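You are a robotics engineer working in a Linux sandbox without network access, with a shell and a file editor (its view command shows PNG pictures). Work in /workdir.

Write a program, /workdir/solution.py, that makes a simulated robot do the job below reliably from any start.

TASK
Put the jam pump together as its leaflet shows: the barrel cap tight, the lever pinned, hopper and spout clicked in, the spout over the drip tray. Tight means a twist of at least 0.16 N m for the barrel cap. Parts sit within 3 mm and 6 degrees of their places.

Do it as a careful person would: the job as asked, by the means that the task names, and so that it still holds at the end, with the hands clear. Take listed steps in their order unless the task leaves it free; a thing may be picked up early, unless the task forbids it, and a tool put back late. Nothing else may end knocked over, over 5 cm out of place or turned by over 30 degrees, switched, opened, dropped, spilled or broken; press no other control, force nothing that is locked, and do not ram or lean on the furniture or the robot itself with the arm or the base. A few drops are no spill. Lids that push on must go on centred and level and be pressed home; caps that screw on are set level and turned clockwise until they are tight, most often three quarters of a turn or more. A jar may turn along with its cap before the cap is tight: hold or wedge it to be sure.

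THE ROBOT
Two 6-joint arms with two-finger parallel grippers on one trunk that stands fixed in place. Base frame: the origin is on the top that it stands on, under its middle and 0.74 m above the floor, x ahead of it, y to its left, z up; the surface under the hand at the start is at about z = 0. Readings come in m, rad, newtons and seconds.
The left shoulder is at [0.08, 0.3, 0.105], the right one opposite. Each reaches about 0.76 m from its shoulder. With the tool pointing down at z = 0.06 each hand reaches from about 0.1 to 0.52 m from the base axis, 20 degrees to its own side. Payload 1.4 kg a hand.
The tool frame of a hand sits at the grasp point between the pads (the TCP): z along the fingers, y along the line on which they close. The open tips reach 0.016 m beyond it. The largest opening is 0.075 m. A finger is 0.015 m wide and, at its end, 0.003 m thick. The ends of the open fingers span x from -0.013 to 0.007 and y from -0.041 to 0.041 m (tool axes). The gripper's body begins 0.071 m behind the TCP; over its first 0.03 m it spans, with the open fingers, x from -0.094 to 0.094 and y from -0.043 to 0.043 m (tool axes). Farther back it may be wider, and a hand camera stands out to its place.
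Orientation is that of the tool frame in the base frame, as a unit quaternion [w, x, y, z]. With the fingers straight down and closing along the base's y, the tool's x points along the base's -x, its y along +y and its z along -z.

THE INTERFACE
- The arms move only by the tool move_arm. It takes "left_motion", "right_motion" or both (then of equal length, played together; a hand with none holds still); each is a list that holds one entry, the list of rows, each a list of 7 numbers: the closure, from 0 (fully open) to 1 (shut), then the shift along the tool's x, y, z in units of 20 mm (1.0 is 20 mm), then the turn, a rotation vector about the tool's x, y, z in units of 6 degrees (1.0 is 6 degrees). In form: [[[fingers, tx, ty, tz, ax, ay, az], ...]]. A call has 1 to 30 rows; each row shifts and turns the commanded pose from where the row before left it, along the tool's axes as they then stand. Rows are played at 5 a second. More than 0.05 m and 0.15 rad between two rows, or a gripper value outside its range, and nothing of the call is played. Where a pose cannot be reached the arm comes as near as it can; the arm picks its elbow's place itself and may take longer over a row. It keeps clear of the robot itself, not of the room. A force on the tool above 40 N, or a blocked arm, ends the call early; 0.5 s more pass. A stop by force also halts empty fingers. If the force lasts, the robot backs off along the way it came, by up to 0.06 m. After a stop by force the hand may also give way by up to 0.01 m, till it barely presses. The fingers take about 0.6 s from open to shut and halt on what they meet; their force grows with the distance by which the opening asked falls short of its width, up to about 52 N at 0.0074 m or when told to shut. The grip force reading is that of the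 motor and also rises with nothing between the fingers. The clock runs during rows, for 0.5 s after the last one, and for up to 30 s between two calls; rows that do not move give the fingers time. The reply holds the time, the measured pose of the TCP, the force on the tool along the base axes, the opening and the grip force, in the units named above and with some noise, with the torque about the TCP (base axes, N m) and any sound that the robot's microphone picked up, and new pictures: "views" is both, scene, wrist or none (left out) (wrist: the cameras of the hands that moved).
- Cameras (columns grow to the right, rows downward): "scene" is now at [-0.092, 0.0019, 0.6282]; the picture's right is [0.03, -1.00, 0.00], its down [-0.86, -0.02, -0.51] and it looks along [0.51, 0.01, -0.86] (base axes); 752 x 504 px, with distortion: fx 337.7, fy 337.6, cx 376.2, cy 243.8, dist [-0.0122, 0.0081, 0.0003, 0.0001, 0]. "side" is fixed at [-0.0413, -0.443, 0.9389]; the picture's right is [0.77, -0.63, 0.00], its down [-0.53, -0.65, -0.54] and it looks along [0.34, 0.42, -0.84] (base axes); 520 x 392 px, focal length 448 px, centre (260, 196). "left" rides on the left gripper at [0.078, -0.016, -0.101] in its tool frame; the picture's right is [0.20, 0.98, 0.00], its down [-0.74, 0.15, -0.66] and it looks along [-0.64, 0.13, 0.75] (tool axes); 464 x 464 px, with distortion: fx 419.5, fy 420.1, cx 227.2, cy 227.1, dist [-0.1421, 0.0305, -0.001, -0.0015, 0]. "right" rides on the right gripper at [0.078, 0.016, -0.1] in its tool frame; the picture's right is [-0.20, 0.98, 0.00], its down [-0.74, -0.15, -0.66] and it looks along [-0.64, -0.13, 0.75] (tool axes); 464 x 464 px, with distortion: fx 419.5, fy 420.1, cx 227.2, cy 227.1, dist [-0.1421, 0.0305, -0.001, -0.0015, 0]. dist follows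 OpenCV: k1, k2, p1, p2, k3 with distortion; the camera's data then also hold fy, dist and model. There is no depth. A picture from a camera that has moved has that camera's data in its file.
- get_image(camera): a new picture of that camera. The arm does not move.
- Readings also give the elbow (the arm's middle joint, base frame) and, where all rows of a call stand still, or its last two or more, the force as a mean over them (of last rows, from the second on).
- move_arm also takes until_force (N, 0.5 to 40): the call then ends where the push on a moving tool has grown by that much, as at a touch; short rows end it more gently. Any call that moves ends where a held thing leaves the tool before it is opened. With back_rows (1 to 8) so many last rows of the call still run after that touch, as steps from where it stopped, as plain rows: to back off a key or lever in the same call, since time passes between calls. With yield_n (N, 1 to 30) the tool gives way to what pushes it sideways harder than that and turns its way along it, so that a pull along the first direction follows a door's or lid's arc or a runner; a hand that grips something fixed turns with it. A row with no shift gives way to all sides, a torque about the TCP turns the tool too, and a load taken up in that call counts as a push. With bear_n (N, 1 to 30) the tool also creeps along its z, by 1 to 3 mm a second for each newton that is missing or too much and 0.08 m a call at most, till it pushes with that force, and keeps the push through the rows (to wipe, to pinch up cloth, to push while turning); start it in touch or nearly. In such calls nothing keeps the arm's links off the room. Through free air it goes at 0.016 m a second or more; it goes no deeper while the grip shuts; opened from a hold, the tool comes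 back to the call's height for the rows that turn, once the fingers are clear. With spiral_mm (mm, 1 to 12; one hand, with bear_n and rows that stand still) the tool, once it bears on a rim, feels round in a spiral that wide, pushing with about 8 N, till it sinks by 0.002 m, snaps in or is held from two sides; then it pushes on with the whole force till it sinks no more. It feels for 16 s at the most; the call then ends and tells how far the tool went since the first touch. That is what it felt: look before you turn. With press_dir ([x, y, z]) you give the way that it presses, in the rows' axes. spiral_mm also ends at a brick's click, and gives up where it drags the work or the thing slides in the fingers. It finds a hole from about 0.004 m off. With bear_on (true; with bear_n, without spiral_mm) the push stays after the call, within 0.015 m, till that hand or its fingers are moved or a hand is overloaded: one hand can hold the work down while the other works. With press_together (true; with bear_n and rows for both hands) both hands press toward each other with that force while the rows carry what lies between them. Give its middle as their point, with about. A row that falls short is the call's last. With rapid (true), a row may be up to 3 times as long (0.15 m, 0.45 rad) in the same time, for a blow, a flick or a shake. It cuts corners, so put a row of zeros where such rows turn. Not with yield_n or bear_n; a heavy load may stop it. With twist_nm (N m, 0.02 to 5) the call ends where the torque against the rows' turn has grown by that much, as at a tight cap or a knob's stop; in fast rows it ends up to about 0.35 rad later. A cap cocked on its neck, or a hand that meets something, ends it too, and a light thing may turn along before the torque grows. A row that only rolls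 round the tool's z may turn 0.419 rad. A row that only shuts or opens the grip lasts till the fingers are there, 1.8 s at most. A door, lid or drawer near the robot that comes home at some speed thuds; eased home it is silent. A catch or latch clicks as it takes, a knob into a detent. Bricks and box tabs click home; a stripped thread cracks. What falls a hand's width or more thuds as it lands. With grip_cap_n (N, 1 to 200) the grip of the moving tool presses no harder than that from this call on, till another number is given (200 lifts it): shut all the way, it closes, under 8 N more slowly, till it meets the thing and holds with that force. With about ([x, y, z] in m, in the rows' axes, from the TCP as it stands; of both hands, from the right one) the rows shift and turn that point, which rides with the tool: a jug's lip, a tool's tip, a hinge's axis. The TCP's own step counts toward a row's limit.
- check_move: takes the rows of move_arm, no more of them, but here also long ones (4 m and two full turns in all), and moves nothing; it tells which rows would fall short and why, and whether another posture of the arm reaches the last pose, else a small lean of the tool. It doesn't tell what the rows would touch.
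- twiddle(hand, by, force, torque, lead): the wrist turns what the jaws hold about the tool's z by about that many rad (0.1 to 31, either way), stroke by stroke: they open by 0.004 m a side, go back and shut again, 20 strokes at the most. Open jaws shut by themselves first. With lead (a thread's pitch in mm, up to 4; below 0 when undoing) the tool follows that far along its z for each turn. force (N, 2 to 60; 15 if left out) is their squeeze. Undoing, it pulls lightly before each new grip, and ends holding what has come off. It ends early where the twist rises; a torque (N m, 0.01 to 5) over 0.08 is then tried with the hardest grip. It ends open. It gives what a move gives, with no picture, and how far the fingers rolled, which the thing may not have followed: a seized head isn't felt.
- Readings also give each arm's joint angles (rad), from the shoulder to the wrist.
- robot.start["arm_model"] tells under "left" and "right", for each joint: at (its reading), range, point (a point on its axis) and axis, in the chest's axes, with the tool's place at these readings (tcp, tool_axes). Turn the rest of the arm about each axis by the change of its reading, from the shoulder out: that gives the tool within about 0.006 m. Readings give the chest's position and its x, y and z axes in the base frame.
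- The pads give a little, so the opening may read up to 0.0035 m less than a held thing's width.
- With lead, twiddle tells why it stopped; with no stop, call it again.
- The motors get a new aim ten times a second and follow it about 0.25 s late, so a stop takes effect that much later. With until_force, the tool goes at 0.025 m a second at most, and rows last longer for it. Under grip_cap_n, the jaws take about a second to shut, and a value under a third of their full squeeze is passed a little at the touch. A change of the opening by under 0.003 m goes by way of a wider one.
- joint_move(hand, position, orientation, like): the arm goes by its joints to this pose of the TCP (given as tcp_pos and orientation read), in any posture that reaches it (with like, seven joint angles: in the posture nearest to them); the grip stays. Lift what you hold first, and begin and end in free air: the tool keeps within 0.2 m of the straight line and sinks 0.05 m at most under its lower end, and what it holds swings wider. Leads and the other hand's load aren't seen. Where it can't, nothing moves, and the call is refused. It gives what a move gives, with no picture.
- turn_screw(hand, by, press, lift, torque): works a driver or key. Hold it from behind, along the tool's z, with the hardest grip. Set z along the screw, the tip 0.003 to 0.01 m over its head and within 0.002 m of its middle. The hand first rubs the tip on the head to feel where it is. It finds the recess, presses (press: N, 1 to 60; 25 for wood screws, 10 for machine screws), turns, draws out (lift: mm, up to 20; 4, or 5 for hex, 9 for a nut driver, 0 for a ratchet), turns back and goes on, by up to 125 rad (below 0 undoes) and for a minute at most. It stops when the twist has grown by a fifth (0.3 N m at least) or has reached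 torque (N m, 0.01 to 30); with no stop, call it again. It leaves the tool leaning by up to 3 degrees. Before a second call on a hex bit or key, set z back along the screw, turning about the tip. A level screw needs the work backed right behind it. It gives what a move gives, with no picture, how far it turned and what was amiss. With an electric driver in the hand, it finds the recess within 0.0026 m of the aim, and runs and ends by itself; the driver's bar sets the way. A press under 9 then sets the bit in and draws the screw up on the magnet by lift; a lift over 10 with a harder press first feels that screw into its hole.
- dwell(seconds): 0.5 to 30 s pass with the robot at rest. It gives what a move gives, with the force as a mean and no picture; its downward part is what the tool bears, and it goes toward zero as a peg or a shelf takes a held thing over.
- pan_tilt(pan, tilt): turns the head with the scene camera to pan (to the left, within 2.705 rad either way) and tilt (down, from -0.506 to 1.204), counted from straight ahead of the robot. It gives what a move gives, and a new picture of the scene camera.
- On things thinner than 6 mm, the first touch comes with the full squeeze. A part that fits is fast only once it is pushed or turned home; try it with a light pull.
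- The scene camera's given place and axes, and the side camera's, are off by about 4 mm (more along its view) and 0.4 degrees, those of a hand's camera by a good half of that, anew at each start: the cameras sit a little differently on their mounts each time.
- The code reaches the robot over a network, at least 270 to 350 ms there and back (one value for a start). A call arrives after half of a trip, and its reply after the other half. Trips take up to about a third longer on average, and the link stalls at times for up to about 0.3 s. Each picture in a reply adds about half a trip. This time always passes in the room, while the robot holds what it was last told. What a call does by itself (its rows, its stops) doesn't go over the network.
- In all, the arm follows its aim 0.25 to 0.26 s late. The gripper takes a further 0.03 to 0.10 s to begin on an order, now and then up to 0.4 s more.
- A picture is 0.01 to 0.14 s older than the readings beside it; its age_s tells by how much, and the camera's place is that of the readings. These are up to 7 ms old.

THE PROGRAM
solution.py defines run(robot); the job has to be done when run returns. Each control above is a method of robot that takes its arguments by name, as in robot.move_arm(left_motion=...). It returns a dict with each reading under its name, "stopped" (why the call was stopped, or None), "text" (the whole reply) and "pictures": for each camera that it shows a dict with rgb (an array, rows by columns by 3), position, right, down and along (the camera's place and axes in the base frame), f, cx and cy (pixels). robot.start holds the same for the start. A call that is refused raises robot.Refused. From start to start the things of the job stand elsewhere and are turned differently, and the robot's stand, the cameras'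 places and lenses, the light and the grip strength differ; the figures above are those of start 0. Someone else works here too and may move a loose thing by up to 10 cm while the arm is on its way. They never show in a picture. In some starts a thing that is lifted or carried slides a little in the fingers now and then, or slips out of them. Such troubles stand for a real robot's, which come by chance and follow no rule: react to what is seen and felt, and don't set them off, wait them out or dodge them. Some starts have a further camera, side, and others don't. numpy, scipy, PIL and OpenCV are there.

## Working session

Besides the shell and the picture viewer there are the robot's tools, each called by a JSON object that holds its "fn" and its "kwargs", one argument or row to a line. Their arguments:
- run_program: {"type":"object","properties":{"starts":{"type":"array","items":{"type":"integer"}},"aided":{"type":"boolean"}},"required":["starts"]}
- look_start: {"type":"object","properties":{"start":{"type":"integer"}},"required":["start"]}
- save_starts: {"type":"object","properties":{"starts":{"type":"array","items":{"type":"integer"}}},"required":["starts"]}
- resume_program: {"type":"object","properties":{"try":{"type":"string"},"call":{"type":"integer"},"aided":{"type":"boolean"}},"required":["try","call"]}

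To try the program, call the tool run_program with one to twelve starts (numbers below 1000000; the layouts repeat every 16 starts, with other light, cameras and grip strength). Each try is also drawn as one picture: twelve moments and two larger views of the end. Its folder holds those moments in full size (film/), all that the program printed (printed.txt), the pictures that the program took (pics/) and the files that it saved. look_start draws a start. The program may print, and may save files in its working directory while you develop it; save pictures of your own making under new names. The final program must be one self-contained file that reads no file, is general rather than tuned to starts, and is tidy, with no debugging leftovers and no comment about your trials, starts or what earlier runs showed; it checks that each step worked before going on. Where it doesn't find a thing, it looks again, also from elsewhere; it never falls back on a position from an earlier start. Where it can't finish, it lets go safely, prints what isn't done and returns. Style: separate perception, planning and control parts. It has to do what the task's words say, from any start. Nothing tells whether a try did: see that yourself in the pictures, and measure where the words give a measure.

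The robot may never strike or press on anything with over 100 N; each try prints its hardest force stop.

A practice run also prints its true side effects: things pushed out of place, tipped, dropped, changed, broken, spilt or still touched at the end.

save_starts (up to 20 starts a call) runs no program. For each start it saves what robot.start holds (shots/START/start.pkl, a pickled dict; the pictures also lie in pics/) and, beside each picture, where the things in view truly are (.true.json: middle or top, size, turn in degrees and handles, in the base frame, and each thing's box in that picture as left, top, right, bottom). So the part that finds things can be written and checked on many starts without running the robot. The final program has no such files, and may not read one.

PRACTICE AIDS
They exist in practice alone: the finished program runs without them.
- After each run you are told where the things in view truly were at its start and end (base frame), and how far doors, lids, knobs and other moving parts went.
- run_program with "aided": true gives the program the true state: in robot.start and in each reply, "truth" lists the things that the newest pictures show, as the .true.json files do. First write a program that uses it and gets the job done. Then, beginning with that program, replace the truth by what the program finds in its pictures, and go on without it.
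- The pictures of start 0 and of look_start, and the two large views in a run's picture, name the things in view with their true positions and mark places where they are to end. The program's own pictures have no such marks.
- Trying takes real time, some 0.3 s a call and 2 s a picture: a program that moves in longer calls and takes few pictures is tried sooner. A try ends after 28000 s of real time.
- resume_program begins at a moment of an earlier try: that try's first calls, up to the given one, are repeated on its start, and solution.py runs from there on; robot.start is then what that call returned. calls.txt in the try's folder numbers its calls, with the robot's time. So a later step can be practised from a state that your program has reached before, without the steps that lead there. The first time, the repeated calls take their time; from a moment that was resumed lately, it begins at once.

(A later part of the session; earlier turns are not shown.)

```bash
cd /workdir; cat src/36_finding.py
```

```text
# ======================================================================================
# Perception, part 4: finding things anywhere on the table by their colours and outlines
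# ======================================================================================

TINTS = {"red": (1.1, 0.1), "blue": (-0.8, 0.9), "gold": (0.16, -0.85), "grey": (-0.19, 0.25)}  # log R/G, B/G less wood's
SURE, DOUBTFUL = 1.3, 0.75
LIKELY = {"hopper": 0.9, "spout": 1.0, "lever": 1.05, "piston": 1.1, "cage": 1.1, "cap": 1.1, "lid": 1.1, "tray": 1.2,
          "pin": 1.2, "ball": 1.3}
BY_SIZE = ("lid", "hopper", "lever", "tray", "cap", "piston", "spout", "pin", "cage", "ball")
WORK_AREA = np.array([(-0.42, -0.55), (0.33, 0.75)])  # round the pump
CLOSE = 0.42


def lying_spread(name, frame, shift, angle):
    """Covariance, in its own axes, of a thing that may have moved on the table by so many mm and degrees."""
    upright = name in ROUND_AXIS and abs(frame[2, 2]) > 0.99
    level = adjoint(pose(rotation=frame[:3, :3].T))
    wobble = spread(0.01, 0.001) if frame[2, 2] > 0.99 else spread(0.7, np.array([2.0, 2.0, 0.01 if name in ROUND_AXIS else 2]))
    return level @ on_table(shift, 0.01 if upright else angle) @ level.T + wobble


def paint(picture, shape, placed, margin=0):
    """A canvas round the shape, with the number of the patch at each pixel counted from 1, and the canvas's corner."""
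    hulls = [picture.project(apply(placed, corners)) for _, corners in shape.patches]
    pixels = np.concatenate(hulls)
    corner = np.floor(pixels.min(0)).astype(int) - margin
    canvas = np.zeros((np.ceil(pixels.max(0)).astype(int) + margin + 1 - corner)[::-1], np.uint8)
    for number, hull in enumerate(hulls, 1):
        cv2.fillConvexPoly(canvas, cv2.convexHull(np.rint(8 * (hull - corner)).astype(np.int32)), number, shift=3)
    return canvas, corner


def pixels_of(canvas, corner):
    return np.argwhere(canvas)[:, ::-1] + corner


def grown(mask, size):
    return cv2.dilate(mask.astype(np.uint8), cv2.getStructuringElement(cv2.MORPH_ELLIPSE, (2 * size + 1,) * 2)) > 0


@dataclasses.dataclass
class Sighting:
    name: str
    frame: np.ndarray
    score: float
    eye: np.ndarray
    chance: float = 1.0

    @property
    def middle(self):
        return apply(self.frame, np.mean(SHAPES[self.name].bounds, 0))

    @property
    def is_close(self):
        return np.linalg.norm(self.eye - self.middle) < CLOSE

    def agrees(self, other):
        return self.name == other.name and np.linalg.norm(self.middle - other.middle) < 0.02


class Search:
    """One picture made ready for finding things: what is known is masked, the rest is sorted by colour."""

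    def __init__(self, picture, camera, area, known):
        self.picture, self.camera, self.back = copy.copy(picture), camera, inv(camera)
        self.picture.forget_edges()
        grid = np.moveaxis(np.mgrid[:picture.height, :picture.width][::-1], 0, -1)
        self.ground = self.at_height(grid.reshape(-1, 2), 0.0).reshape(*grid.shape[:2], 3)
        self.on_table = ((self.ground[..., :2] > area[0]) & (self.ground[..., :2] < area[1])).all(-1)
        for shape, frame in known:
            self.cover(shape, frame)
        self.maps = self._colour_maps()

    def at_height(self, pixels, height):
        rays = self.picture.rays(pixels) @ self.camera[:3, :3].T
        return self.camera[:3, 3] + rays * (self.camera[2, 3] - height) / np.maximum(-rays[:, 2:], 1e-3)

    def cover(self, shape, frame):
        """Masks a thing whose place is known."""
        canvas = np.zeros(self.picture.blocked.shape, np.uint8)
        for _, corners in shape.patches:
            local = apply(self.back @ frame, corners)
            ends = np.concatenate([local + share * (local[:, None] - local) for share in np.linspace(0, 0.5, 6)])
            ends = ends.reshape(-1, 3)[ends.reshape(-1, 3)[:, 2] > 0.12]
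            if len(ends):
                cv2.fillConvexPoly(canvas, cv2.convexHull(np.rint(self.picture.project(ends)).astype(np.int32)), 1)
        self.picture.blocked = self.picture.blocked | grown(canvas, 2)
        self.picture.forget_edges()

    @property
    def open_table(self):
        return self.on_table & ~self.picture.blocked

    def _colour_maps(self):
        """For each colour, how much each pixel has of it, judged against the wood near by."""
        red, green, blue = np.moveaxis(cv2.GaussianBlur(np.log(self.picture.rgb + np.float32(8)), (0, 0), 0.6), -1, 0)
        tint = np.dstack([red - green, blue - green, green])
        usual = self.open_table & (np.abs(tint[..., :2] - (0.21, -0.34)) < 0.2).all(-1)
        tint -= np.median(tint[usual], 0) if usual.sum() > 500 else (0.21, -0.34, 4.8)
        wood = (usual & (np.linalg.norm(tint[..., :2], axis=-1) < 0.13)).astype(np.float32)[..., None]
        tint -= cv2.GaussianBlur(tint * wood, (0, 0), 15) / (cv2.GaussianBlur(wood, (0, 0), 15)[..., None] + 0.05)
        maps = {}
        for colour, usual in TINTS.items():
            share = tint[..., :2] @ usual / np.dot(usual, usual)
            aside = np.linalg.norm(tint[..., :2] - share[..., None] * usual, axis=-1)
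            maps[colour] = np.clip((share - 0.22) / 0.33, 0, 1) * np.clip(2 - aside / (0.04 + 0.25 * np.abs(share) * np.hypot(*usual)), 0, 1)
        maps["grey"] *= 1 - maps["blue"]
        maps["black"] = np.clip((-tint[..., 2] - 0.6) / 0.5, 0, 1) * (1 - maps["blue"]) * (1 - maps["red"])
        return {colour: np.pad(plane.astype(np.float32), MAP_BORDER) for colour, plane in maps.items()}

    def blobs(self, colours):
        """The pixels of each patch of these colours on the open table."""
        inner = (slice(MAP_BORDER, -MAP_BORDER),) * 2
        mask = (np.max([self.maps[colour][inner] for colour in colours], 0) > 0.6) & self.open_table
        labels, _ = ndimage.label(grown(mask, 2))
        return [pixels_of((labels[box] == k) & mask[box], (box[1].start, box[0].start))
                for k, box in enumerate(ndimage.find_objects(labels), 1)]

    def _colours(self, shape, placed, reach=0):
        """How well the colours agree, for each shift by up to reach pixels, and the share of the shape in view."""
        margin = max(3, int(0.005 * self.picture.focal[0] / placed[2, 3]))
        canvas, corner = paint(self.picture, shape, placed, margin)
        outside, scores, weights = ~grown(canvas, 1), [], []
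        for colour in {colour for colour, _ in shape.patches} - {None}:
            mask = np.isin(canvas, [k for k, (own, _) in enumerate(shape.patches, 1) if own == colour])
            inside, round_it = (pixels_of(part, corner) for part in (mask, grown(mask, margin) & outside))
            inside, round_it = (part[self.picture.shows(part, 0)] for part in (inside, round_it))
            scores.append(slide_over(lambda _: self.maps[colour], inside, reach, 60)
                          - 1.5 * slide_over(lambda _: self.maps[colour], round_it, reach, 60))
            weights.append(math.sqrt(len(inside)) + 0.1)
        return np.average(scores, 0, weights), self.picture.shows(pixels_of(canvas, corner), 0).mean()

    def judge(self, name, frame, shift=3.0, angle=6.0):
        """Fits a thing near a pose on the table, and scores its edges and colours; None if too little of it shows."""
        placed, covariance = self.back @ frame, lying_spread(name, frame, shift, angle)
        if placed[2, 3] < 0.03 or self._colours(SHAPES[name], placed)[1] < 0.3:
            return None
        fit = locate(self.picture, SHAPES[name], placed, covariance)
        if fit is None:
            return None
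        colours, shown = self._colours(SHAPES[name], fit.placed)
        score = fit.support + colours.item() - 0.5 * max(0.0, 0.9 - shown)
        return Sighting(name, self.camera @ fit.placed, score, self.camera[:3, 3])

    def _guesses(self, name, rests):
        """Scores and poses from sliding the thing, in each of its turns, over each blob of its colour and size."""
        shape, found = SHAPES[name], []
        colour = max((colour for colour, _ in shape.patches if colour), key=lambda c: c != "grey" and c != "black")
        corners = np.concatenate([corners for own, corners in shape.patches if own == colour])
        size = np.linalg.norm(np.ptp(corners, axis=0))
        for blob in self.blobs({colour, "black"} if name == "lever" else {colour}):
            centre, extent = (blob.min(0) + blob.max(0)) / 2, np.ptp(blob, axis=0).max() + 1
            scale = self.picture.focal[0] / apply(self.back, self.at_height(centre, 0.0))[0, 2]
            if not 0.12 * size < extent / scale < 2 * size + 0.1 or len(blob) < 0.004 * (size * scale) ** 2 + 3:
                continue
            reach = min(MAP_BORDER, int(max(extent / 2, 0.55 * size * scale - extent / 2)) + 3)
            for rest in rests:
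                count = 1 if name in ROUND_AXIS and abs(rest[2, 2]) > 0.99 else 36 if size > 0.1 else 24
                for yaw in np.arange(count // 2 if name == "tray" else count) * 2 * math.pi / count:
                    frame = turn(EZ, yaw) @ rest
                    middle = apply(frame, corners.mean(0))
                    frame = shifted(frame, self.at_height(centre, middle[2])[0] - middle)
                    bonus, _ = self._colours(shape, self.back @ frame, reach)
                    for score, placed in best_shifts(self.picture, shape, self.back @ frame, reach, count=1, bonus=bonus):
                        moved = apply(self.camera @ placed, corners.mean(0))
                        pixel = self.picture.project(apply(self.back, moved))
                        found.append((score, shifted(frame, self.at_height(pixel, middle[2])[0] - apply(frame, corners.mean(0)))))
        return sorted(found, key=lambda guess: -guess[0])

    def sightings(self, name, toppled=False):
        """The likeliest poses of a thing in this picture, best first."""
        tried = []
        for _, frame in self._guesses(name, [pose()] + (TOPPLED[name] if toppled else [])):
            if len(tried) < 6 and all(gap(frame, other)[0] > 0.015 or gap(frame, other)[1] > 0.4 for other in tried):
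                tried.append(frame)
        return sorted(filter(None, (self.judge(name, frame) for frame in tried)), key=lambda seen: -seen.score)

    def clutter(self):
        """Boxes round whatever else lies on the open table, the higher the larger it is."""
        inner = (slice(MAP_BORDER, -MAP_BORDER),) * 2
        mask = (np.max([plane[inner] for plane in self.maps.values()], 0) > 0.6) & self.open_table
        labels, count = ndimage.label(grown(~grown(~mask, 2), 2))
        for k in range(1, count + 1):
            middle, size, angle = cv2.minAreaRect(self.ground[labels == k][:, :2].astype(np.float32) / MM)
            if min(size) > 15:
                shape = Shape()
                shape.box(-size[0] / 2, size[0] / 2, -size[1] / 2, size[1] / 2, 0, np.clip(0.4 * min(size), 12, 65))
                yield shape, flat_pose(*np.multiply(middle, MM), angle * DEG)


class Finder:
    """Finds the parts that the belief lacks, and keeps book on where they may still be."""

    def __init__(self, belief, tracker):
        self.belief, self.tracker = belief, tracker
        self.area, self.cells, self.chances = np.array([(-0.2, -0.8), (0.75, 0.8)]), None, None
        self.leads, self.upset = [], set()

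    @property
    def missing(self):
        return [name for name in BY_SIZE if name not in self.belief.parents]

    def search(self, picture):
        return Search(picture, self.belief.where(picture.camera), self.area, self._solids())

    def _adopt(self, picture, sighting):
        name, frame = sighting.name, sighting.frame
        if tilt_of(frame) < 10 * DEG:
            frame = flat_pose(*frame[:2, 3], yaw_of(frame))
        self.belief.put(name, None, frame, lying_spread(name, frame, 8, 8))
        self.tracker.follow(picture, name, least_points=10, least_support=0.3)
        self.leads = [lead for lead in self.leads if lead.name != name and np.linalg.norm(lead.middle - sighting.middle) > 0.02]

    def find_base(self, picture):
        """Looks for the pump's base, and for the leaflet that stands behind it; returns whether the base shows."""
        seen = self.search(picture).sightings("base")
        if not seen or seen[0].score < SURE:
            return False
        self._adopt(picture, seen[0])
        middle = self.belief.where("base")[:2, 3]
        self.belief.put("leaflet", None, flat_pose(*middle + (0.15, 0.03), 0), on_table(30, 3))
        self.area = middle + WORK_AREA
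        self.cells = np.array([(x, y, 0.008) for x in np.arange(*self.area[:, 0], 0.025) for y in np.arange(*self.area[:, 1], 0.025)])
        self.cells = self.cells[np.min([np.linalg.norm(self.cells - arm_root(hand), axis=1) for hand in HANDS], 0) < 0.68]
        self._expect_near(np.r_[middle, 0], 0.35)
        return True

    def _expect_near(self, place, radius):
        self.chances = 0.01 + np.exp(-0.5 * (np.linalg.norm(self.cells - place, axis=1) / radius) ** 2)

    def lose(self, name):
        """The part is no longer where it was believed to be; it may have fallen over."""
        if name in self.belief.parents:
            self._expect_near(self.belief.where(name)[:3, 3] * (1, 1, 0), 0.1)
        self.belief.forget(name)
        self.upset.add(name)
        self.leads = []

    def _convinces(self, seen):
        """One clear view is enough, or two fair ones from different places; the ball and upset parts need a close one."""
        if not seen.is_close:
            return seen.score > SURE and seen.name != "ball" and seen.name not in self.upset
        others = [lead.score for lead in self.leads if lead.agrees(seen) and np.linalg.norm(lead.eye - seen.eye) > 0.08]
        return seen.score > SURE or seen.score + max(others, default=0) > 2 * LIKELY[seen.name]

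    def scan(self, picture):
        """Looks for all missing parts in a picture."""
        search = self.search(picture)
        points, _ = self.targets()
        clarity = self.clarity(picture, search.camera, points)
        self.chances *= 1 - 0.9 * np.minimum(3 * clarity[:len(self.cells)], 1)
        for lead, share in zip(self.leads, clarity[len(self.cells):]):
            lead.chance *= 1 - 0.9 * share
        for name in self.missing:
            seen = search.sightings(name, name in self.upset)
            seen += filter(None, [search.judge(name, lead.frame, 6, 10) for lead in self.leads if lead.name == name][:4])
            seen = sorted((each for each in seen if each.score > DOUBTFUL), key=lambda each: -each.score)
            if seen and self._convinces(seen[0]):
                self._adopt(picture, seen[0])
                search.cover(SHAPES[name], self.belief.where(name))
                continue
            for each in seen[:2]:
                each.chance = 0.0 if any(map(each.agrees, self.leads)) else 30 * math.exp(6 * min(each.score - LIKELY[name], 0.3))
                self.leads = sorted(self.leads + [each], key=lambda lead: -lead.score)

    def targets(self):
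        """The places where a missing part may be, and their chances."""
        free = np.ones(len(self.cells), bool)
        for shape, frame in self._solids():
            free &= shape.distance(apply(inv(frame), self.cells)) > 0.008
        return np.vstack([self.cells] + [lead.middle for lead in self.leads]), \
            np.r_[self.chances * free, [lead.chance for lead in self.leads]]

    def _solids(self, but=None):
        things = [(SHAPES[name], self.belief.where(name)) for name in self.belief.things() if name != but]
        walls = [(SURROUNDINGS, self.belief.where("leaflet"))] if "leaflet" in self.belief.parents else []
        return [(STAND, pose())] + things + walls

    def clarity(self, picture, camera, points, but=None, margin=0.008):
        """How well, from 0 to 1, such a picture shows each point when the camera is at that pose."""
        local = apply(inv(camera), points)
        shown = (local[:, 2] > 0.1) & picture.shows(picture.project(local), 30)
        for shape, frame in self._solids(but):
            back = inv(frame)
            shown[shown] = ~shape.hides(apply(back, points[shown]), apply(back, camera[:3, 3]), margin)
        distance = np.linalg.norm(local, axis=1)
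        return shown * np.minimum(0.33 * camera[2, 3] / distance ** 2, 1)

    def focus(self):
        """The place round which a missing part is likeliest."""
        points, chances = self.targets()
        return points[(np.exp(-0.5 * (cdist(points, points) / 0.05) ** 2) @ chances * (chances > 0) + chances).argmax()]

    def give_up_on(self, place):
        self.chances[np.linalg.norm(self.cells - place, axis=1) < 0.05] *= 0.3
        for lead in self.leads:
            lead.chance *= 0.3 if np.linalg.norm(lead.middle - place) < 0.05 else 1.0

    def shows_ball(self, picture):
        """Whether the red of the ball shows in the pump's neck."""
        search = Search(picture, self.belief.where(picture.camera), self.area, [])
        x, y = np.rint(picture.project(apply(search.back @ self.belief.where("base"), np.r_[NECK, 74] * MM))).astype(int) + MAP_BORDER
        return (search.maps["red"][y - 12:y + 13, x - 12:x + 13] > 0.6).sum() > 40
```

```bash
cd /workdir; cat src/60_job.py | head -300
```

```text
# ======================================================================================
# Control, part 2: taking, carrying and fitting parts
# ======================================================================================

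FEELING_FORCE = 2.5
SEARCH = [(0.0, 0.0)] * 2 + [(radius * math.sin(2 * math.pi * k / count), radius * math.cos(2 * math.pi * k / count))
                             for radius, order in ((0.002, (0, 3, 1, 4, 2, 5)), (0.0038, range(8)))
                             for count in [len(order)] for k in order]
THREAD_PITCH, CAP_RELEASE = 0.002, 0.064
SEATED_TWIST, TIGHT_TWIST, TIGHTENING_TWIST, TIGHTENING_GRIP = 0.16, 0.28, 0.5, 45.0


def slide_spread(sits, slide, angle):
    """Covariance of a held part that may have slid and pivoted between the pads, from mm and degrees."""
    in_tool = adjoint(inv(sits))
    return in_tool @ spread(np.array([slide, 0.1 * slide + 0.1, slide]), np.array([0.4, 1, 0.3]) * angle) @ in_tool.T


class Gone(Trouble):
    """A part is not where it was believed to be."""

    def __init__(self, name):
        super().__init__(f"the {name} is not where it was")
        self.name = name


class Hands:
    """The moves that the job is made of, each guided and checked by the hand's camera."""

    def __init__(self, link, planner, tracker):
        self.link, self.arms, self.belief, self.planner, self.tracker = link, link.arms, link.belief, planner, tracker

    def route(self, hand, goal):
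        arm, name = self.arms[hand], self.belief.held(hand)
        load = apply(self.belief.local(name), SHAPES[name].cloud) if name else None
        return PathFinder(self.planner.room(hand), arm.q, goal, arm.width, load).find()

    def travel(self, hand, goal):
        waypoints = self.route(hand, goal)
        if waypoints is None:
            raise Trouble(f"the {hand} arm finds no free way")
        self.arms[hand].follow(waypoints)

    def park(self, hand):
        if np.abs(self.arms[hand].q - PARKED).max() > 0.05:
            self.travel(hand, PARKED)

    def reach(self, hand, tool, alone=True):
        if alone:
            self.park(OTHER[hand])
        goal = self.arms[hand].model.joints(tool)
        if joint_margin(goal[None])[0] < 0.02:
            raise Trouble(f"the {hand} arm does not reach")
        self.travel(hand, goal)

    def _close_in(self, move, up):
        """Brings the open fingers round the part, down the direction up, looking at it again on the way."""
        arm, name, belief = self.arms[move.hand], move.step.name, self.belief
        if belief.parents[name] is None:
            belief.loosen(name, lying_spread(name, belief.where(name), 3, 3))
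        height = STANDOFF
        for _ in range(6):
            picture, before = arm.look(), move.tool(belief.where(name))
            if not self.tracker.follow(picture, name) and self.tracker.misses(picture, name):
                raise Gone(name)
            self.tracker.follow_all(picture, (name,))
            if gap(before, move.tool(belief.where(name)))[0] < (0.006 if height == STANDOFF else 0.003):
                height = 0.02 if height == STANDOFF else 0.0
            arm.way_out = (STANDOFF - height) * up
            arm.settle(shifted(move.tool(belief.where(name)), height * up), tolerance=0.8 * MM + 0.06 * height)
            if not height:
                return
        raise Gone(name)

    def take(self, move):
        """Grasps a part on the table, on the pump or in the other hand, and finds how it sits in the fingers."""
        arm, step, belief = self.arms[move.hand], move.step, self.belief
        giver, up = OTHER[move.hand], EZ
        if move.meeting is not None:
            self.reach(giver, move.meeting @ inv(belief.local(step.name)))
            self.look_at_load(giver)
            up = belief.where(step.name)[:3, 2]
        arm.open(move.opening)
        self.reach(move.hand, shifted(move.tool(belief.where(step.name)), STANDOFF * up), alone=move.meeting is None)
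        self._close_in(move, up)
        offset = log6(inv(arm.tool) @ belief.where(step.name) @ move.turn @ move.grasp)
        if not arm.shut(step.squeeze, step.width):
            arm.open(move.opening)
            raise Gone(step.name)
        sits = exp6(offset * (1, 0, 1, 0, 1, 0)) @ inv(move.grasp)
        belief.put(step.name, move.hand, sits, slide_spread(sits, 1.0, 2.0) + spread(0.3, 1.0))
        if move.meeting is not None:
            arm.way_out, self.arms[giver].way_out = None, -STANDOFF * self.arms[giver].tool[:3, 2]
            self.arms[giver].open(self.arms[giver].width + 0.014)
            self.arms[giver].withdraw()
        if not self.finishes_in_place(step):
            arm.withdraw()
        self.look_at_load(move.hand)

    def finishes_in_place(self, step):
        """A part that is in its opening stays there, unless its catch has to be set anew."""
        return step.has_entered(self.belief) and not step.clicks

    def look_at_load(self, hand):
        """Takes a picture and finds the held part in it, allowing for a slide in the fingers."""
        name, picture = self.belief.held(hand), self.arms[hand].look()
        self.belief.loosen(name, slide_spread(self.belief.local(name), 0.2, 0.4))
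        self.tracker.follow_held(picture, name, slide_spread(self.belief.local(name), 3, 8))
        return picture

    def push(self, hand, goal, point, way, inside, most):
        """Feeds a point of the tool toward where goal puts it, till it clicks or is stuck; gently till it is inside."""
        arm, force, self.link.catch = self.arms[hand], 0.0, None
        short = (apply(goal, point) - apply(arm.tool, point)) @ way
        for _ in range(60):
            stride = 0.008 if 0.012 < short < inside else 0.003
            reached = arm.bear(shifted(goal, (stride - short) * way), point, force * way)
            before, short = short, (apply(goal, point) - apply(reached, point)) @ way
            limit = most if short < inside else FEELING_FORCE
            if self.link.catch == "shut":
                return
            if short < -0.008 or (before - short < 0.25 * stride and force >= limit):
                break
            if before - short < 0.25 * stride:
                force = min(limit, max(force + FEELING_FORCE, 1.4 * force))
        arm.relax()

    def let_go(self, hand, parent, away):
        """Opens the fingers and draws the hand back; the part now hangs on parent."""
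        arm, name = self.arms[hand], self.belief.held(hand)
        stays = inv(self.belief.where(parent)) @ self.belief.where(name)
        arm.way_out = away
        arm.open(max(STEP[name].loose, arm.width + 0.003))
        self.belief.put(name, parent, stays, spread(1.5, 2))
        arm.relax()
        arm.withdraw()

    def leave_on_pump(self, hand, step):
        self.let_go(hand, "base", -(step.hollow + step.entry + 0.02) * self.belief.where("base")[:3, :3] @ step.way)

    def lay_down(self, hand, rest):
        """Sets the held part on the table."""
        arm, name, belief = self.arms[hand], self.belief.held(hand), self.belief
        rest = rest @ self.planner.rater(hand, STEP[name]).picks(rest, STEP[name].loose, grasp=inv(belief.local(name)))[1][0]
        self.reach(hand, shifted(rest @ inv(belief.local(name)), STANDOFF * EZ))
        self.look_at_load(hand)
        goal, arm.way_out = rest @ inv(belief.local(name)), STANDOFF * EZ
        arm.settle(shifted(goal, 0.006 * EZ), tolerance=1.5 * MM)
        self.push(hand, goal, np.zeros(3), -EZ, 0.0, FEELING_FORCE)
        self.let_go(hand, None, STANDOFF * EZ)
        frame = flat_pose(*belief.where(name)[:2, 3], yaw_of(belief.where(name)))
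        belief.put(name, None, frame, lying_spread(name, frame, 3, 4))
        self.tracker.follow(arm.look(), name)

    def insert(self, hand, step):
        """Brings the held part to its place on the pump and feeds it in, feeling round for the opening if need be.

        Returns how far it stays short of its goal.
        """
        arm, belief, base = self.arms[hand], self.belief, self.belief.where("base")
        in_place, across = self.finishes_in_place(step), np.array([EX, np.cross(step.way, EX)])
        if in_place:
            place = min(step.goal @ step.goal_turns, key=lambda frame: gap(base @ frame, belief.where(step.name))[1])
        else:
            place = step.goal @ self.planner.rater(hand, step).places(base, inv(belief.local(step.name)))[1][0]

        def aim(offset=(0, 0)):
            frame, sits = belief.where("base"), belief.local(step.name)
            return frame @ shifted(place, offset @ across) @ inv(sits), apply(sits, step.tip), frame[:3, :3] @ step.way

        def line_up(offset, clear, looks):
            for _ in range(looks):
                picture = self.look_at_load(hand)
                self.tracker.follow(picture, "base")
                self.tracker.follow_all(picture, ("base", step.name))
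                goal, point, way = aim(offset)
                miss = arm.miss(shifted(goal, -clear * way), point, way)
                arm.settle(shifted(goal, -clear * way), point, way)
                if miss < 0.8 * MM:
                    return

        goal, _, way = aim()
        if not in_place:
            self.reach(hand, shifted(goal, -(step.entry + 0.03) * way))
        clear, arm.way_out = step.entry, -(step.entry + 0.01) * way
        for tries, offset in enumerate(SEARCH):
            if tries or not in_place:
                line_up(offset, clear, 3 if tries < 2 else 1)
            goal, point, way = aim(offset)
            if not step.push:
                arm.glide(goal)
                return 0.0
            self.push(hand, goal, point, way, step.inside, step.push)
            if step.clicks and self.link.catch == "shut":
                return 0.0
            self.look_at_load(hand)
            goal, point, way = aim()
            short = (apply(goal, point) - apply(arm.tool, point)) @ way
            if short < step.inside:
                return short
            clear = min(step.entry, short + 0.005)
            arm.glide(shifted(arm.tool, (short - clear) * way))
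        raise Trouble(f"the {step.name} does not go in")

    def seat_lever(self, hand, step):
        """Lowers the lever into the fork a little short of its place, and slides it back against the stop."""
        arm, back = self.arms[hand], self.belief.where("base")[:3, 0]
        short = self.insert(hand, dataclasses.replace(step, goal=shifted(step.goal, -LEVER_SHORT * EX)))
        self.push(hand, shifted(arm.tool, LEVER_SHORT * back), self.belief.local(step.name)[:3, 3], back, 0.0, FEELING_FORCE)
        return short

    def screw_on(self, hand, step):
        """Turns the cap clockwise, stroke by stroke, till it is tight."""
        arm, belief, rater = self.arms[hand], self.belief, self.planner.rater(hand, step)
        sits, base = belief.local(step.name), belief.where("base")
        point, height = sits[:3, 3], (inv(base) @ arm.tool @ sits)[2, 3]

        def arc(stride):
            """Tool poses round the cap's axis, from where the hand is to as far as it gets."""
            cap = base @ flat_pose(*step.goal[:2, 3], yaw_of(inv(base) @ arm.tool @ sits), max(height, step.home[2, 3]))
            tools = np.array([cap @ turn(EZ, k * stride) @ inv(sits) for k in range(int(2.6 / abs(stride)))])
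            return tools[:1 + np.argmin(np.r_[rater.rate(tools[1:, None], CAP_RELEASE) > 0.2, False])]

        def regrip(force, most):
            arm.relax()
            arm.open(CAP_RELEASE)
            arm.sweep(arc(7 * DEG)[:most], point, np.zeros(3))
            arm.settle(arc(DEG)[0], tolerance=MM)
            if not arm.shut(force, step.width):
                raise Trouble("the fingers lost the cap")

        def bears_twist():
            """Twists with a hard grip; the cap is tight if the twist builds up instead of turning it on."""
            regrip(TIGHTENING_GRIP, 7)
            borne = 0
            for _ in range(16):
                arm.bear(arc(DEG)[0], point, -2 * EZ, -TIGHTENING_TWIST * EZ)
                borne += arm.twist > TIGHT_TWIST
                if borne == 3:
                    return True
            return False

        arm.lag.unload()
        for _ in range(20):
            tools = arc(-4 * DEG)
            for first in range(0, len(tools), 12):
                stop = arm.sweep(tools[first:first + 12], point, -3 * EZ, twist_nm=0.35)
                height -= THREAD_PITCH * len(tools[first:first + 12]) * 4 / 360
                if stop or arm.twist > SEATED_TWIST:
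                    if bears_twist():
                        return arm.relax()
                    break
            regrip(step.squeeze, None)
        raise Trouble("the cap does not get tight")

    def fit(self, hand, step):
        """Puts the held part on the pump and makes it fast; returns whether it felt and sounded so."""
        short = self.seat_lever(hand, step) if step.name == "lever" else self.insert(hand, step)
        home = self.link.catch == "shut" if step.clicks else short < 0.003
        if not home and not step.has_entered(self.belief):
            raise Trouble(f"the {step.name} sticks on its way in")
        if home and step.name == "cap":
            self.screw_on(hand, step)
        self.leave_on_pump(hand, step)
        return home and self.link.catch != "open"

    def put_aside(self, hand, rest):
        name = self.belief.held(hand)
        if name == "spout":
            self.insert(hand, dataclasses.replace(STEP[name], goal=inv(self.belief.where("base")) @ rest, push=FEELING_FORCE))
            self.leave_on_pump(hand, STEP[name])
        else:
            self.lay_down(hand, rest)


# ======================================================================================
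# Control, part 3: moving the cameras to find things and to check them
# ======================================================================================

HEAD_VIEWS = ((0.0, 0.95), (0.6, 1.1), (-0.6, 1.1))  # pan from the pump's bearing, and tilt
FIRST_RISE = np.array([-0.03, 0.0, 0.15])


class Scout:
    """Aims the head and the hands' cameras."""

    def __init__(self, hands, finder):
        self.hands, self.finder, self.link, self.belief = hands, finder, hands.link, hands.belief
        self.arms, self.planner, self.tracker, self.lenses = hands.arms, hands.planner, hands.tracker, {}

    def _park(self):
        with self._wary():
            for hand in HANDS:
                self.hands.park(hand)

    def _head_picture(self, pan, tilt):
        picture = Picture(self.link.call("pan_tilt", pan=pan, tilt=tilt)["pictures"]["scene"], "scene camera")
        self.belief.nominal["head"] = picture.frame
        picture.blocked = arms_mask(picture, self.belief)
        return picture
```

```bash
cd /workdir; cat src/60_job.py | tail -n +301
```

```text
    def _head_pictures(self):
        """Pictures across the table, with the arms out of the way."""
        self._park()
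        x, y = self.belief.where("base")[:2, 3]
        return (self._head_picture(math.atan2(y, x + 0.09) + pan, tilt) for pan, tilt in HEAD_VIEWS)

    def _look(self, hand, views):
        """A picture from the first of the views to which there is a way, or None."""
        self.hands.park(OTHER[hand])
        waypoints = next(filter(None, (self.hands.route(hand, q) for q in views[:3])), None)
        if waypoints is None:
            return None
        self.arms[hand].follow(waypoints)
        picture = self.arms[hand].look()
        picture.blocked |= arms_mask(picture, self.belief)
        self.tracker.follow(picture, "base", least_points=80)
        self.tracker.follow_all(picture, ("base",))
        return picture

    def _camera(self, hand, q):
        return self.belief.arm(hand).tool(q) @ self.belief.local(hand + " camera")

    @contextlib.contextmanager
    def _wary(self):
        """Keeps the hands above any part that is not found yet."""
        self.planner.floor = max((np.ptp(SHAPES[name].bounds, axis=0)[2] for name in self.finder.missing), default=0.0)
        try:
            yield
        finally:
            self.planner.floor = 0.0

    def wake(self):
        """Finds how the hands' cameras sit, and takes the hands up and out of the head's view."""
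        for hand, arm in self.arms.items():
            if arm.width < FULL_OPENING - MM:
                arm.open(FULL_OPENING)
            self.lenses[hand] = arm.look()
            self.tracker.follow_fingers(copy.copy(self.lenses[hand]), hand)
            arm.way_out = FIRST_RISE
            arm.withdraw()

    def survey(self):
        """Finds the pump and the parts, gauges both arms on the pump, and notes what else is in the way."""
        self._park()
        if "base" not in self.belief.parents and not any(
                self.finder.find_base(self._head_picture(pan, tilt)) for tilt in (0.95, 0.7, 1.15) for pan in (0, 0.5, -0.5)):
            raise Trouble("the pump's base is nowhere to be seen")
        overviews = []
        for picture in self._head_pictures():
            for name in ("base", "leaflet"):
                self.tracker.follow(picture, name, least_points=60)
            self.finder.scan(picture)
            overviews.append(picture)
        for hand in HANDS:
            self._gauge(hand)
        self._look_closer(14)
        for picture in overviews:
            self.belief.nominal["head"] = picture.frame
            self.planner.clutter += self.finder.search(picture).clutter()
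        return True

    def _gauge(self, hand, count=6):
        """Looks at the pump's base from the postures that tell most about the arm's errors."""
        middle, scale = apply(self.belief.where("base"), (0.02, 0, 0.06)), np.linalg.inv(spread(0.6, 0.2))
        with self._wary():
            views = self.planner.views(hand, middle, 0.2, 0.33)
            views = (views if len(views) > 20 else self.planner.views(hand, middle, 0.3, 0.55))[:80]
            for _ in range(min(count, len(views))):
                gains = [np.linalg.slogdet(np.eye(6) + scale @ self.belief.expect(hand + " camera", "base", {hand: q})[1])[1]
                         - 0.3 * np.abs(q - self.arms[hand].q).max() for q in views]
                views = views[np.argsort(gains)[::-1]]
                self._look(hand, views)
                views = views[1:]

    def _look_closer(self, most):
        """Takes a hand's camera to wherever a missing part is likeliest, till all are found."""
        for _ in range(most):
            if not self.finder.missing:
                return
            with self._wary():
                focus, (points, chances), options = self.finder.focus(), self.finder.targets(), []
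                near = np.linalg.norm(points - focus, axis=1) < 0.2
                for hand, farthest in itertools.product(HANDS, (0.3, CLOSE)):
                    for q in self.planner.views(hand, focus, farthest - 0.12, farthest, 0.6)[:20]:
                        worth = self.finder.clarity(self.lenses[hand], self._camera(hand, q), points[near]) @ chances[near]
                        options.append((worth, hand, q))
                options.sort(key=lambda option: -option[0])
                picture = options and self._look(options[0][1], [q for _, hand, q in options if hand == options[0][1]])
            if picture:
                self.finder.scan(picture)
            self.finder.give_up_on(focus)

    def search(self):
        """Looks for lost parts, and checks that the other loose ones still lie where they did."""
        for picture in self._head_pictures():
            for name in STEP:
                if self.belief.parents.get(name, "lost") is None and self.tracker.misses(picture, name):
                    self.finder.lose(name)
            self.finder.scan(picture)
        self._look_closer(10)

    def _views_of(self, step, hand):
        """Pictures of a part's place on the pump: from where the given hand is, and then from several sides."""
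        if hand:
            picture = self.arms[hand].look()
            self.tracker.follow(picture, "base")
            yield picture
        points, taken = apply(self.belief.where("base") @ step.home, SHAPES[step.name].cloud), []
        target = points.mean(0)
        options = [(each, q, self._camera(each, q)) for each in HANDS
                   for q in self.planner.views(each, target, 0.16, 0.32, 1.05 if step.name == "ball" else 0.45)[:25]]

        def worth(option):
            eye = option[2][:3, 3]
            shown = self.finder.clarity(self.lenses[option[0]], option[2], points, step.name, -MM).mean()
            return shown + 0.5 * unit(eye - target)[2] + 0.2 * (option[0] == hand) + sum(cdist([eye], taken)[0] if taken else ())

        for _ in range(min(3, len(options))):
            options.sort(key=worth, reverse=True)
            picture = self._look(options[0][0], [q for each, q, _ in options if each == options[0][0]])
            taken.append(options.pop(0)[2][:3, 3])
            if picture:
                yield picture

    def inspect(self, step, hand=None, slack=1.0):
        """Whether a part sits at its place on the pump; None if it does not show there."""
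        belief, seen = self.belief, False
        if step.name == "ball":
            belief.put(step.name, "base", step.home, spread(0.5, 0.01))
            return any(map(self.finder.shows_ball, self._views_of(step, hand))) or None
        for picture in self._views_of(step, hand):
            belief.loosen(step.name, spread(1.0, 1.5))
            if self.tracker.follow(picture, step.name, least_points=15):
                short, beside, angle = step.misfit(belief.local(step.name))
                seen = True
                if math.hypot(short + step.sinks, beside) < 0.003 * slack and angle < 5 * DEG * slack:
                    return True
        return False if seen else None


# ======================================================================================
# The job
# ======================================================================================

MOST_TROUBLES, MOST_MOVES = 8, 18


class Job:
    """Works through the leaflet, and starts a step afresh whenever something goes wrong."""

    def __init__(self, robot):
        self.belief = Belief()
        self.link, self.planner, tracker = Link(robot, self.belief), Planner(self.belief), Tracker(self.belief)
        self.hands, self.finder = Hands(self.link, self.planner, tracker), Finder(self.belief, tracker)
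        self.scout, self.to_do = Scout(self.hands, self.finder), list(STEPS)
        self.fittings = 0           # how often the present part has seemed to go home
        self.pinching = None        # the hand that has picked up a toppled part
        self.grasp_failed = False   # whether there was trouble since the last grasp

    def run(self):
        try:
            self.scout.wake()
            self._persist(self.scout.survey)
            while self.to_do:
                self.fittings = 0
                self._persist(functools.partial(self._advance, self.to_do[0]))
                self.to_do.pop(0)
            print("The jam pump is put together.")
        except Trouble as trouble:
            print(f"Stopped, because {trouble}. Not done: {', '.join(step.name for step in self.to_do)}.")
        self._finish()

    def _persist(self, action):
        """Repeats an action till it reports success."""
        troubles = 0
        for _ in range(MOST_MOVES):
            try:
                self._recover()
                if action():
                    return
            except Trouble as trouble:
                troubles, self.grasp_failed = troubles + 1, True
                if troubles > MOST_TROUBLES:
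                    raise
                print(f"Trying again: {trouble}.")
                if isinstance(trouble, Gone) and self.belief.parents.get(trouble.name) not in HANDS:
                    self.finder.lose(trouble.name)
        raise Trouble("it takes too many moves")

    def _recover(self):
        """Frees the hands from wherever a trouble has left them; an empty hand goes first."""
        for hand in sorted(HANDS, key=lambda each: self.belief.held(each) is not None):
            arm, name = self.link.arms[hand], self.belief.held(hand)
            if name and STEP[name].has_entered(self.belief):
                self.hands.leave_on_pump(hand, STEP[name])
            elif name and not arm.grips:
                arm.least_width = None
                self.finder.lose(name)
            elif arm.grips and not name:
                arm.open(arm.width + 0.014)
            if arm.way_out is not None:
                arm.relax()
                arm.withdraw()

    def _next_move(self, step):
        """A held part goes on to the pump, unless that has failed with this grasp; a pinched one changes hands."""
        name = next(filter(None, map(self.belief.held, HANDS)), None)
        if name is None:
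            return self.planner.next_move(step)
        onward = functools.partial(self.planner.next_move, step)
        aside = functools.partial(self.planner.put_aside, STEP[name], self.belief.where(step.name)[:3, 3])
        across = functools.partial(self.planner.hand_over, STEP[name])
        if self.belief.parents[name] == self.pinching:
            plans = [across]
        else:
            plans = [aside, across] if name != step.name else [aside, onward, across] if self.grasp_failed else [onward, across]
        return next((move for move in (plan() for plan in plans) if move.rating > 0), Move(STEP[name]))

    def _advance(self, step):
        """Makes one move toward a step; returns whether the step is then done."""
        if step.name in self.finder.missing and self._turns_up_in_place(step):
            return True
        move = self._next_move(step)
        if move.rating <= 0:
            raise Trouble(f"there is no way to move the {move.step.name}")
        if self.belief.parents[move.step.name] != move.hand:
            if move.meeting is None:
                self.pinching = None if move.carries else move.hand
            self.hands.take(move)
            self.grasp_failed = False
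        if move.rest is not None:
            self.hands.put_aside(move.hand, move.rest)
        return move.carries and move.rest is None and self._fit(move.hand, step)

    def _turns_up_in_place(self, step):
        """Looks for a lost part on the table, and then on the pump; returns whether there is no more to do for it."""
        self.scout.search()
        if step.name not in self.finder.missing:
            return False
        self.belief.put(step.name, "base", step.home, spread(3, 4))
        sits = self.scout.inspect(step)
        if sits is None and not self.fittings:
            raise Gone(step.name)
        if sits is None:
            print(f"The {step.name} went home by feel and lies nowhere else, but the cameras do not show it.")
        return sits is None or (sits and (self.fittings > 0 or not step.push))

    def _fit(self, hand, step):
        fast = self.hands.fit(hand, step)
        self.fittings += fast
        sits = self.scout.inspect(step, hand, 1.4 ** max(self.fittings - 1, 0))
        if sits is None:
            raise Gone(step.name)
        if not (sits and fast):
            raise Trouble(f"the {step.name} is not home")
        return True

    def _finish(self):
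        """Puts down what is still held and takes the hands away."""
        for hand in HANDS:
            with contextlib.suppress(Trouble):
                self._recover()
                name = self.belief.held(hand)
                move = name and self.planner.put_aside(STEP[name])
                if move and move.rating > 0:
                    self.hands.put_aside(hand, move.rest)
            with contextlib.suppress(Trouble):
                self.hands.park(hand)


def run(robot):
    Job(robot).run()
```

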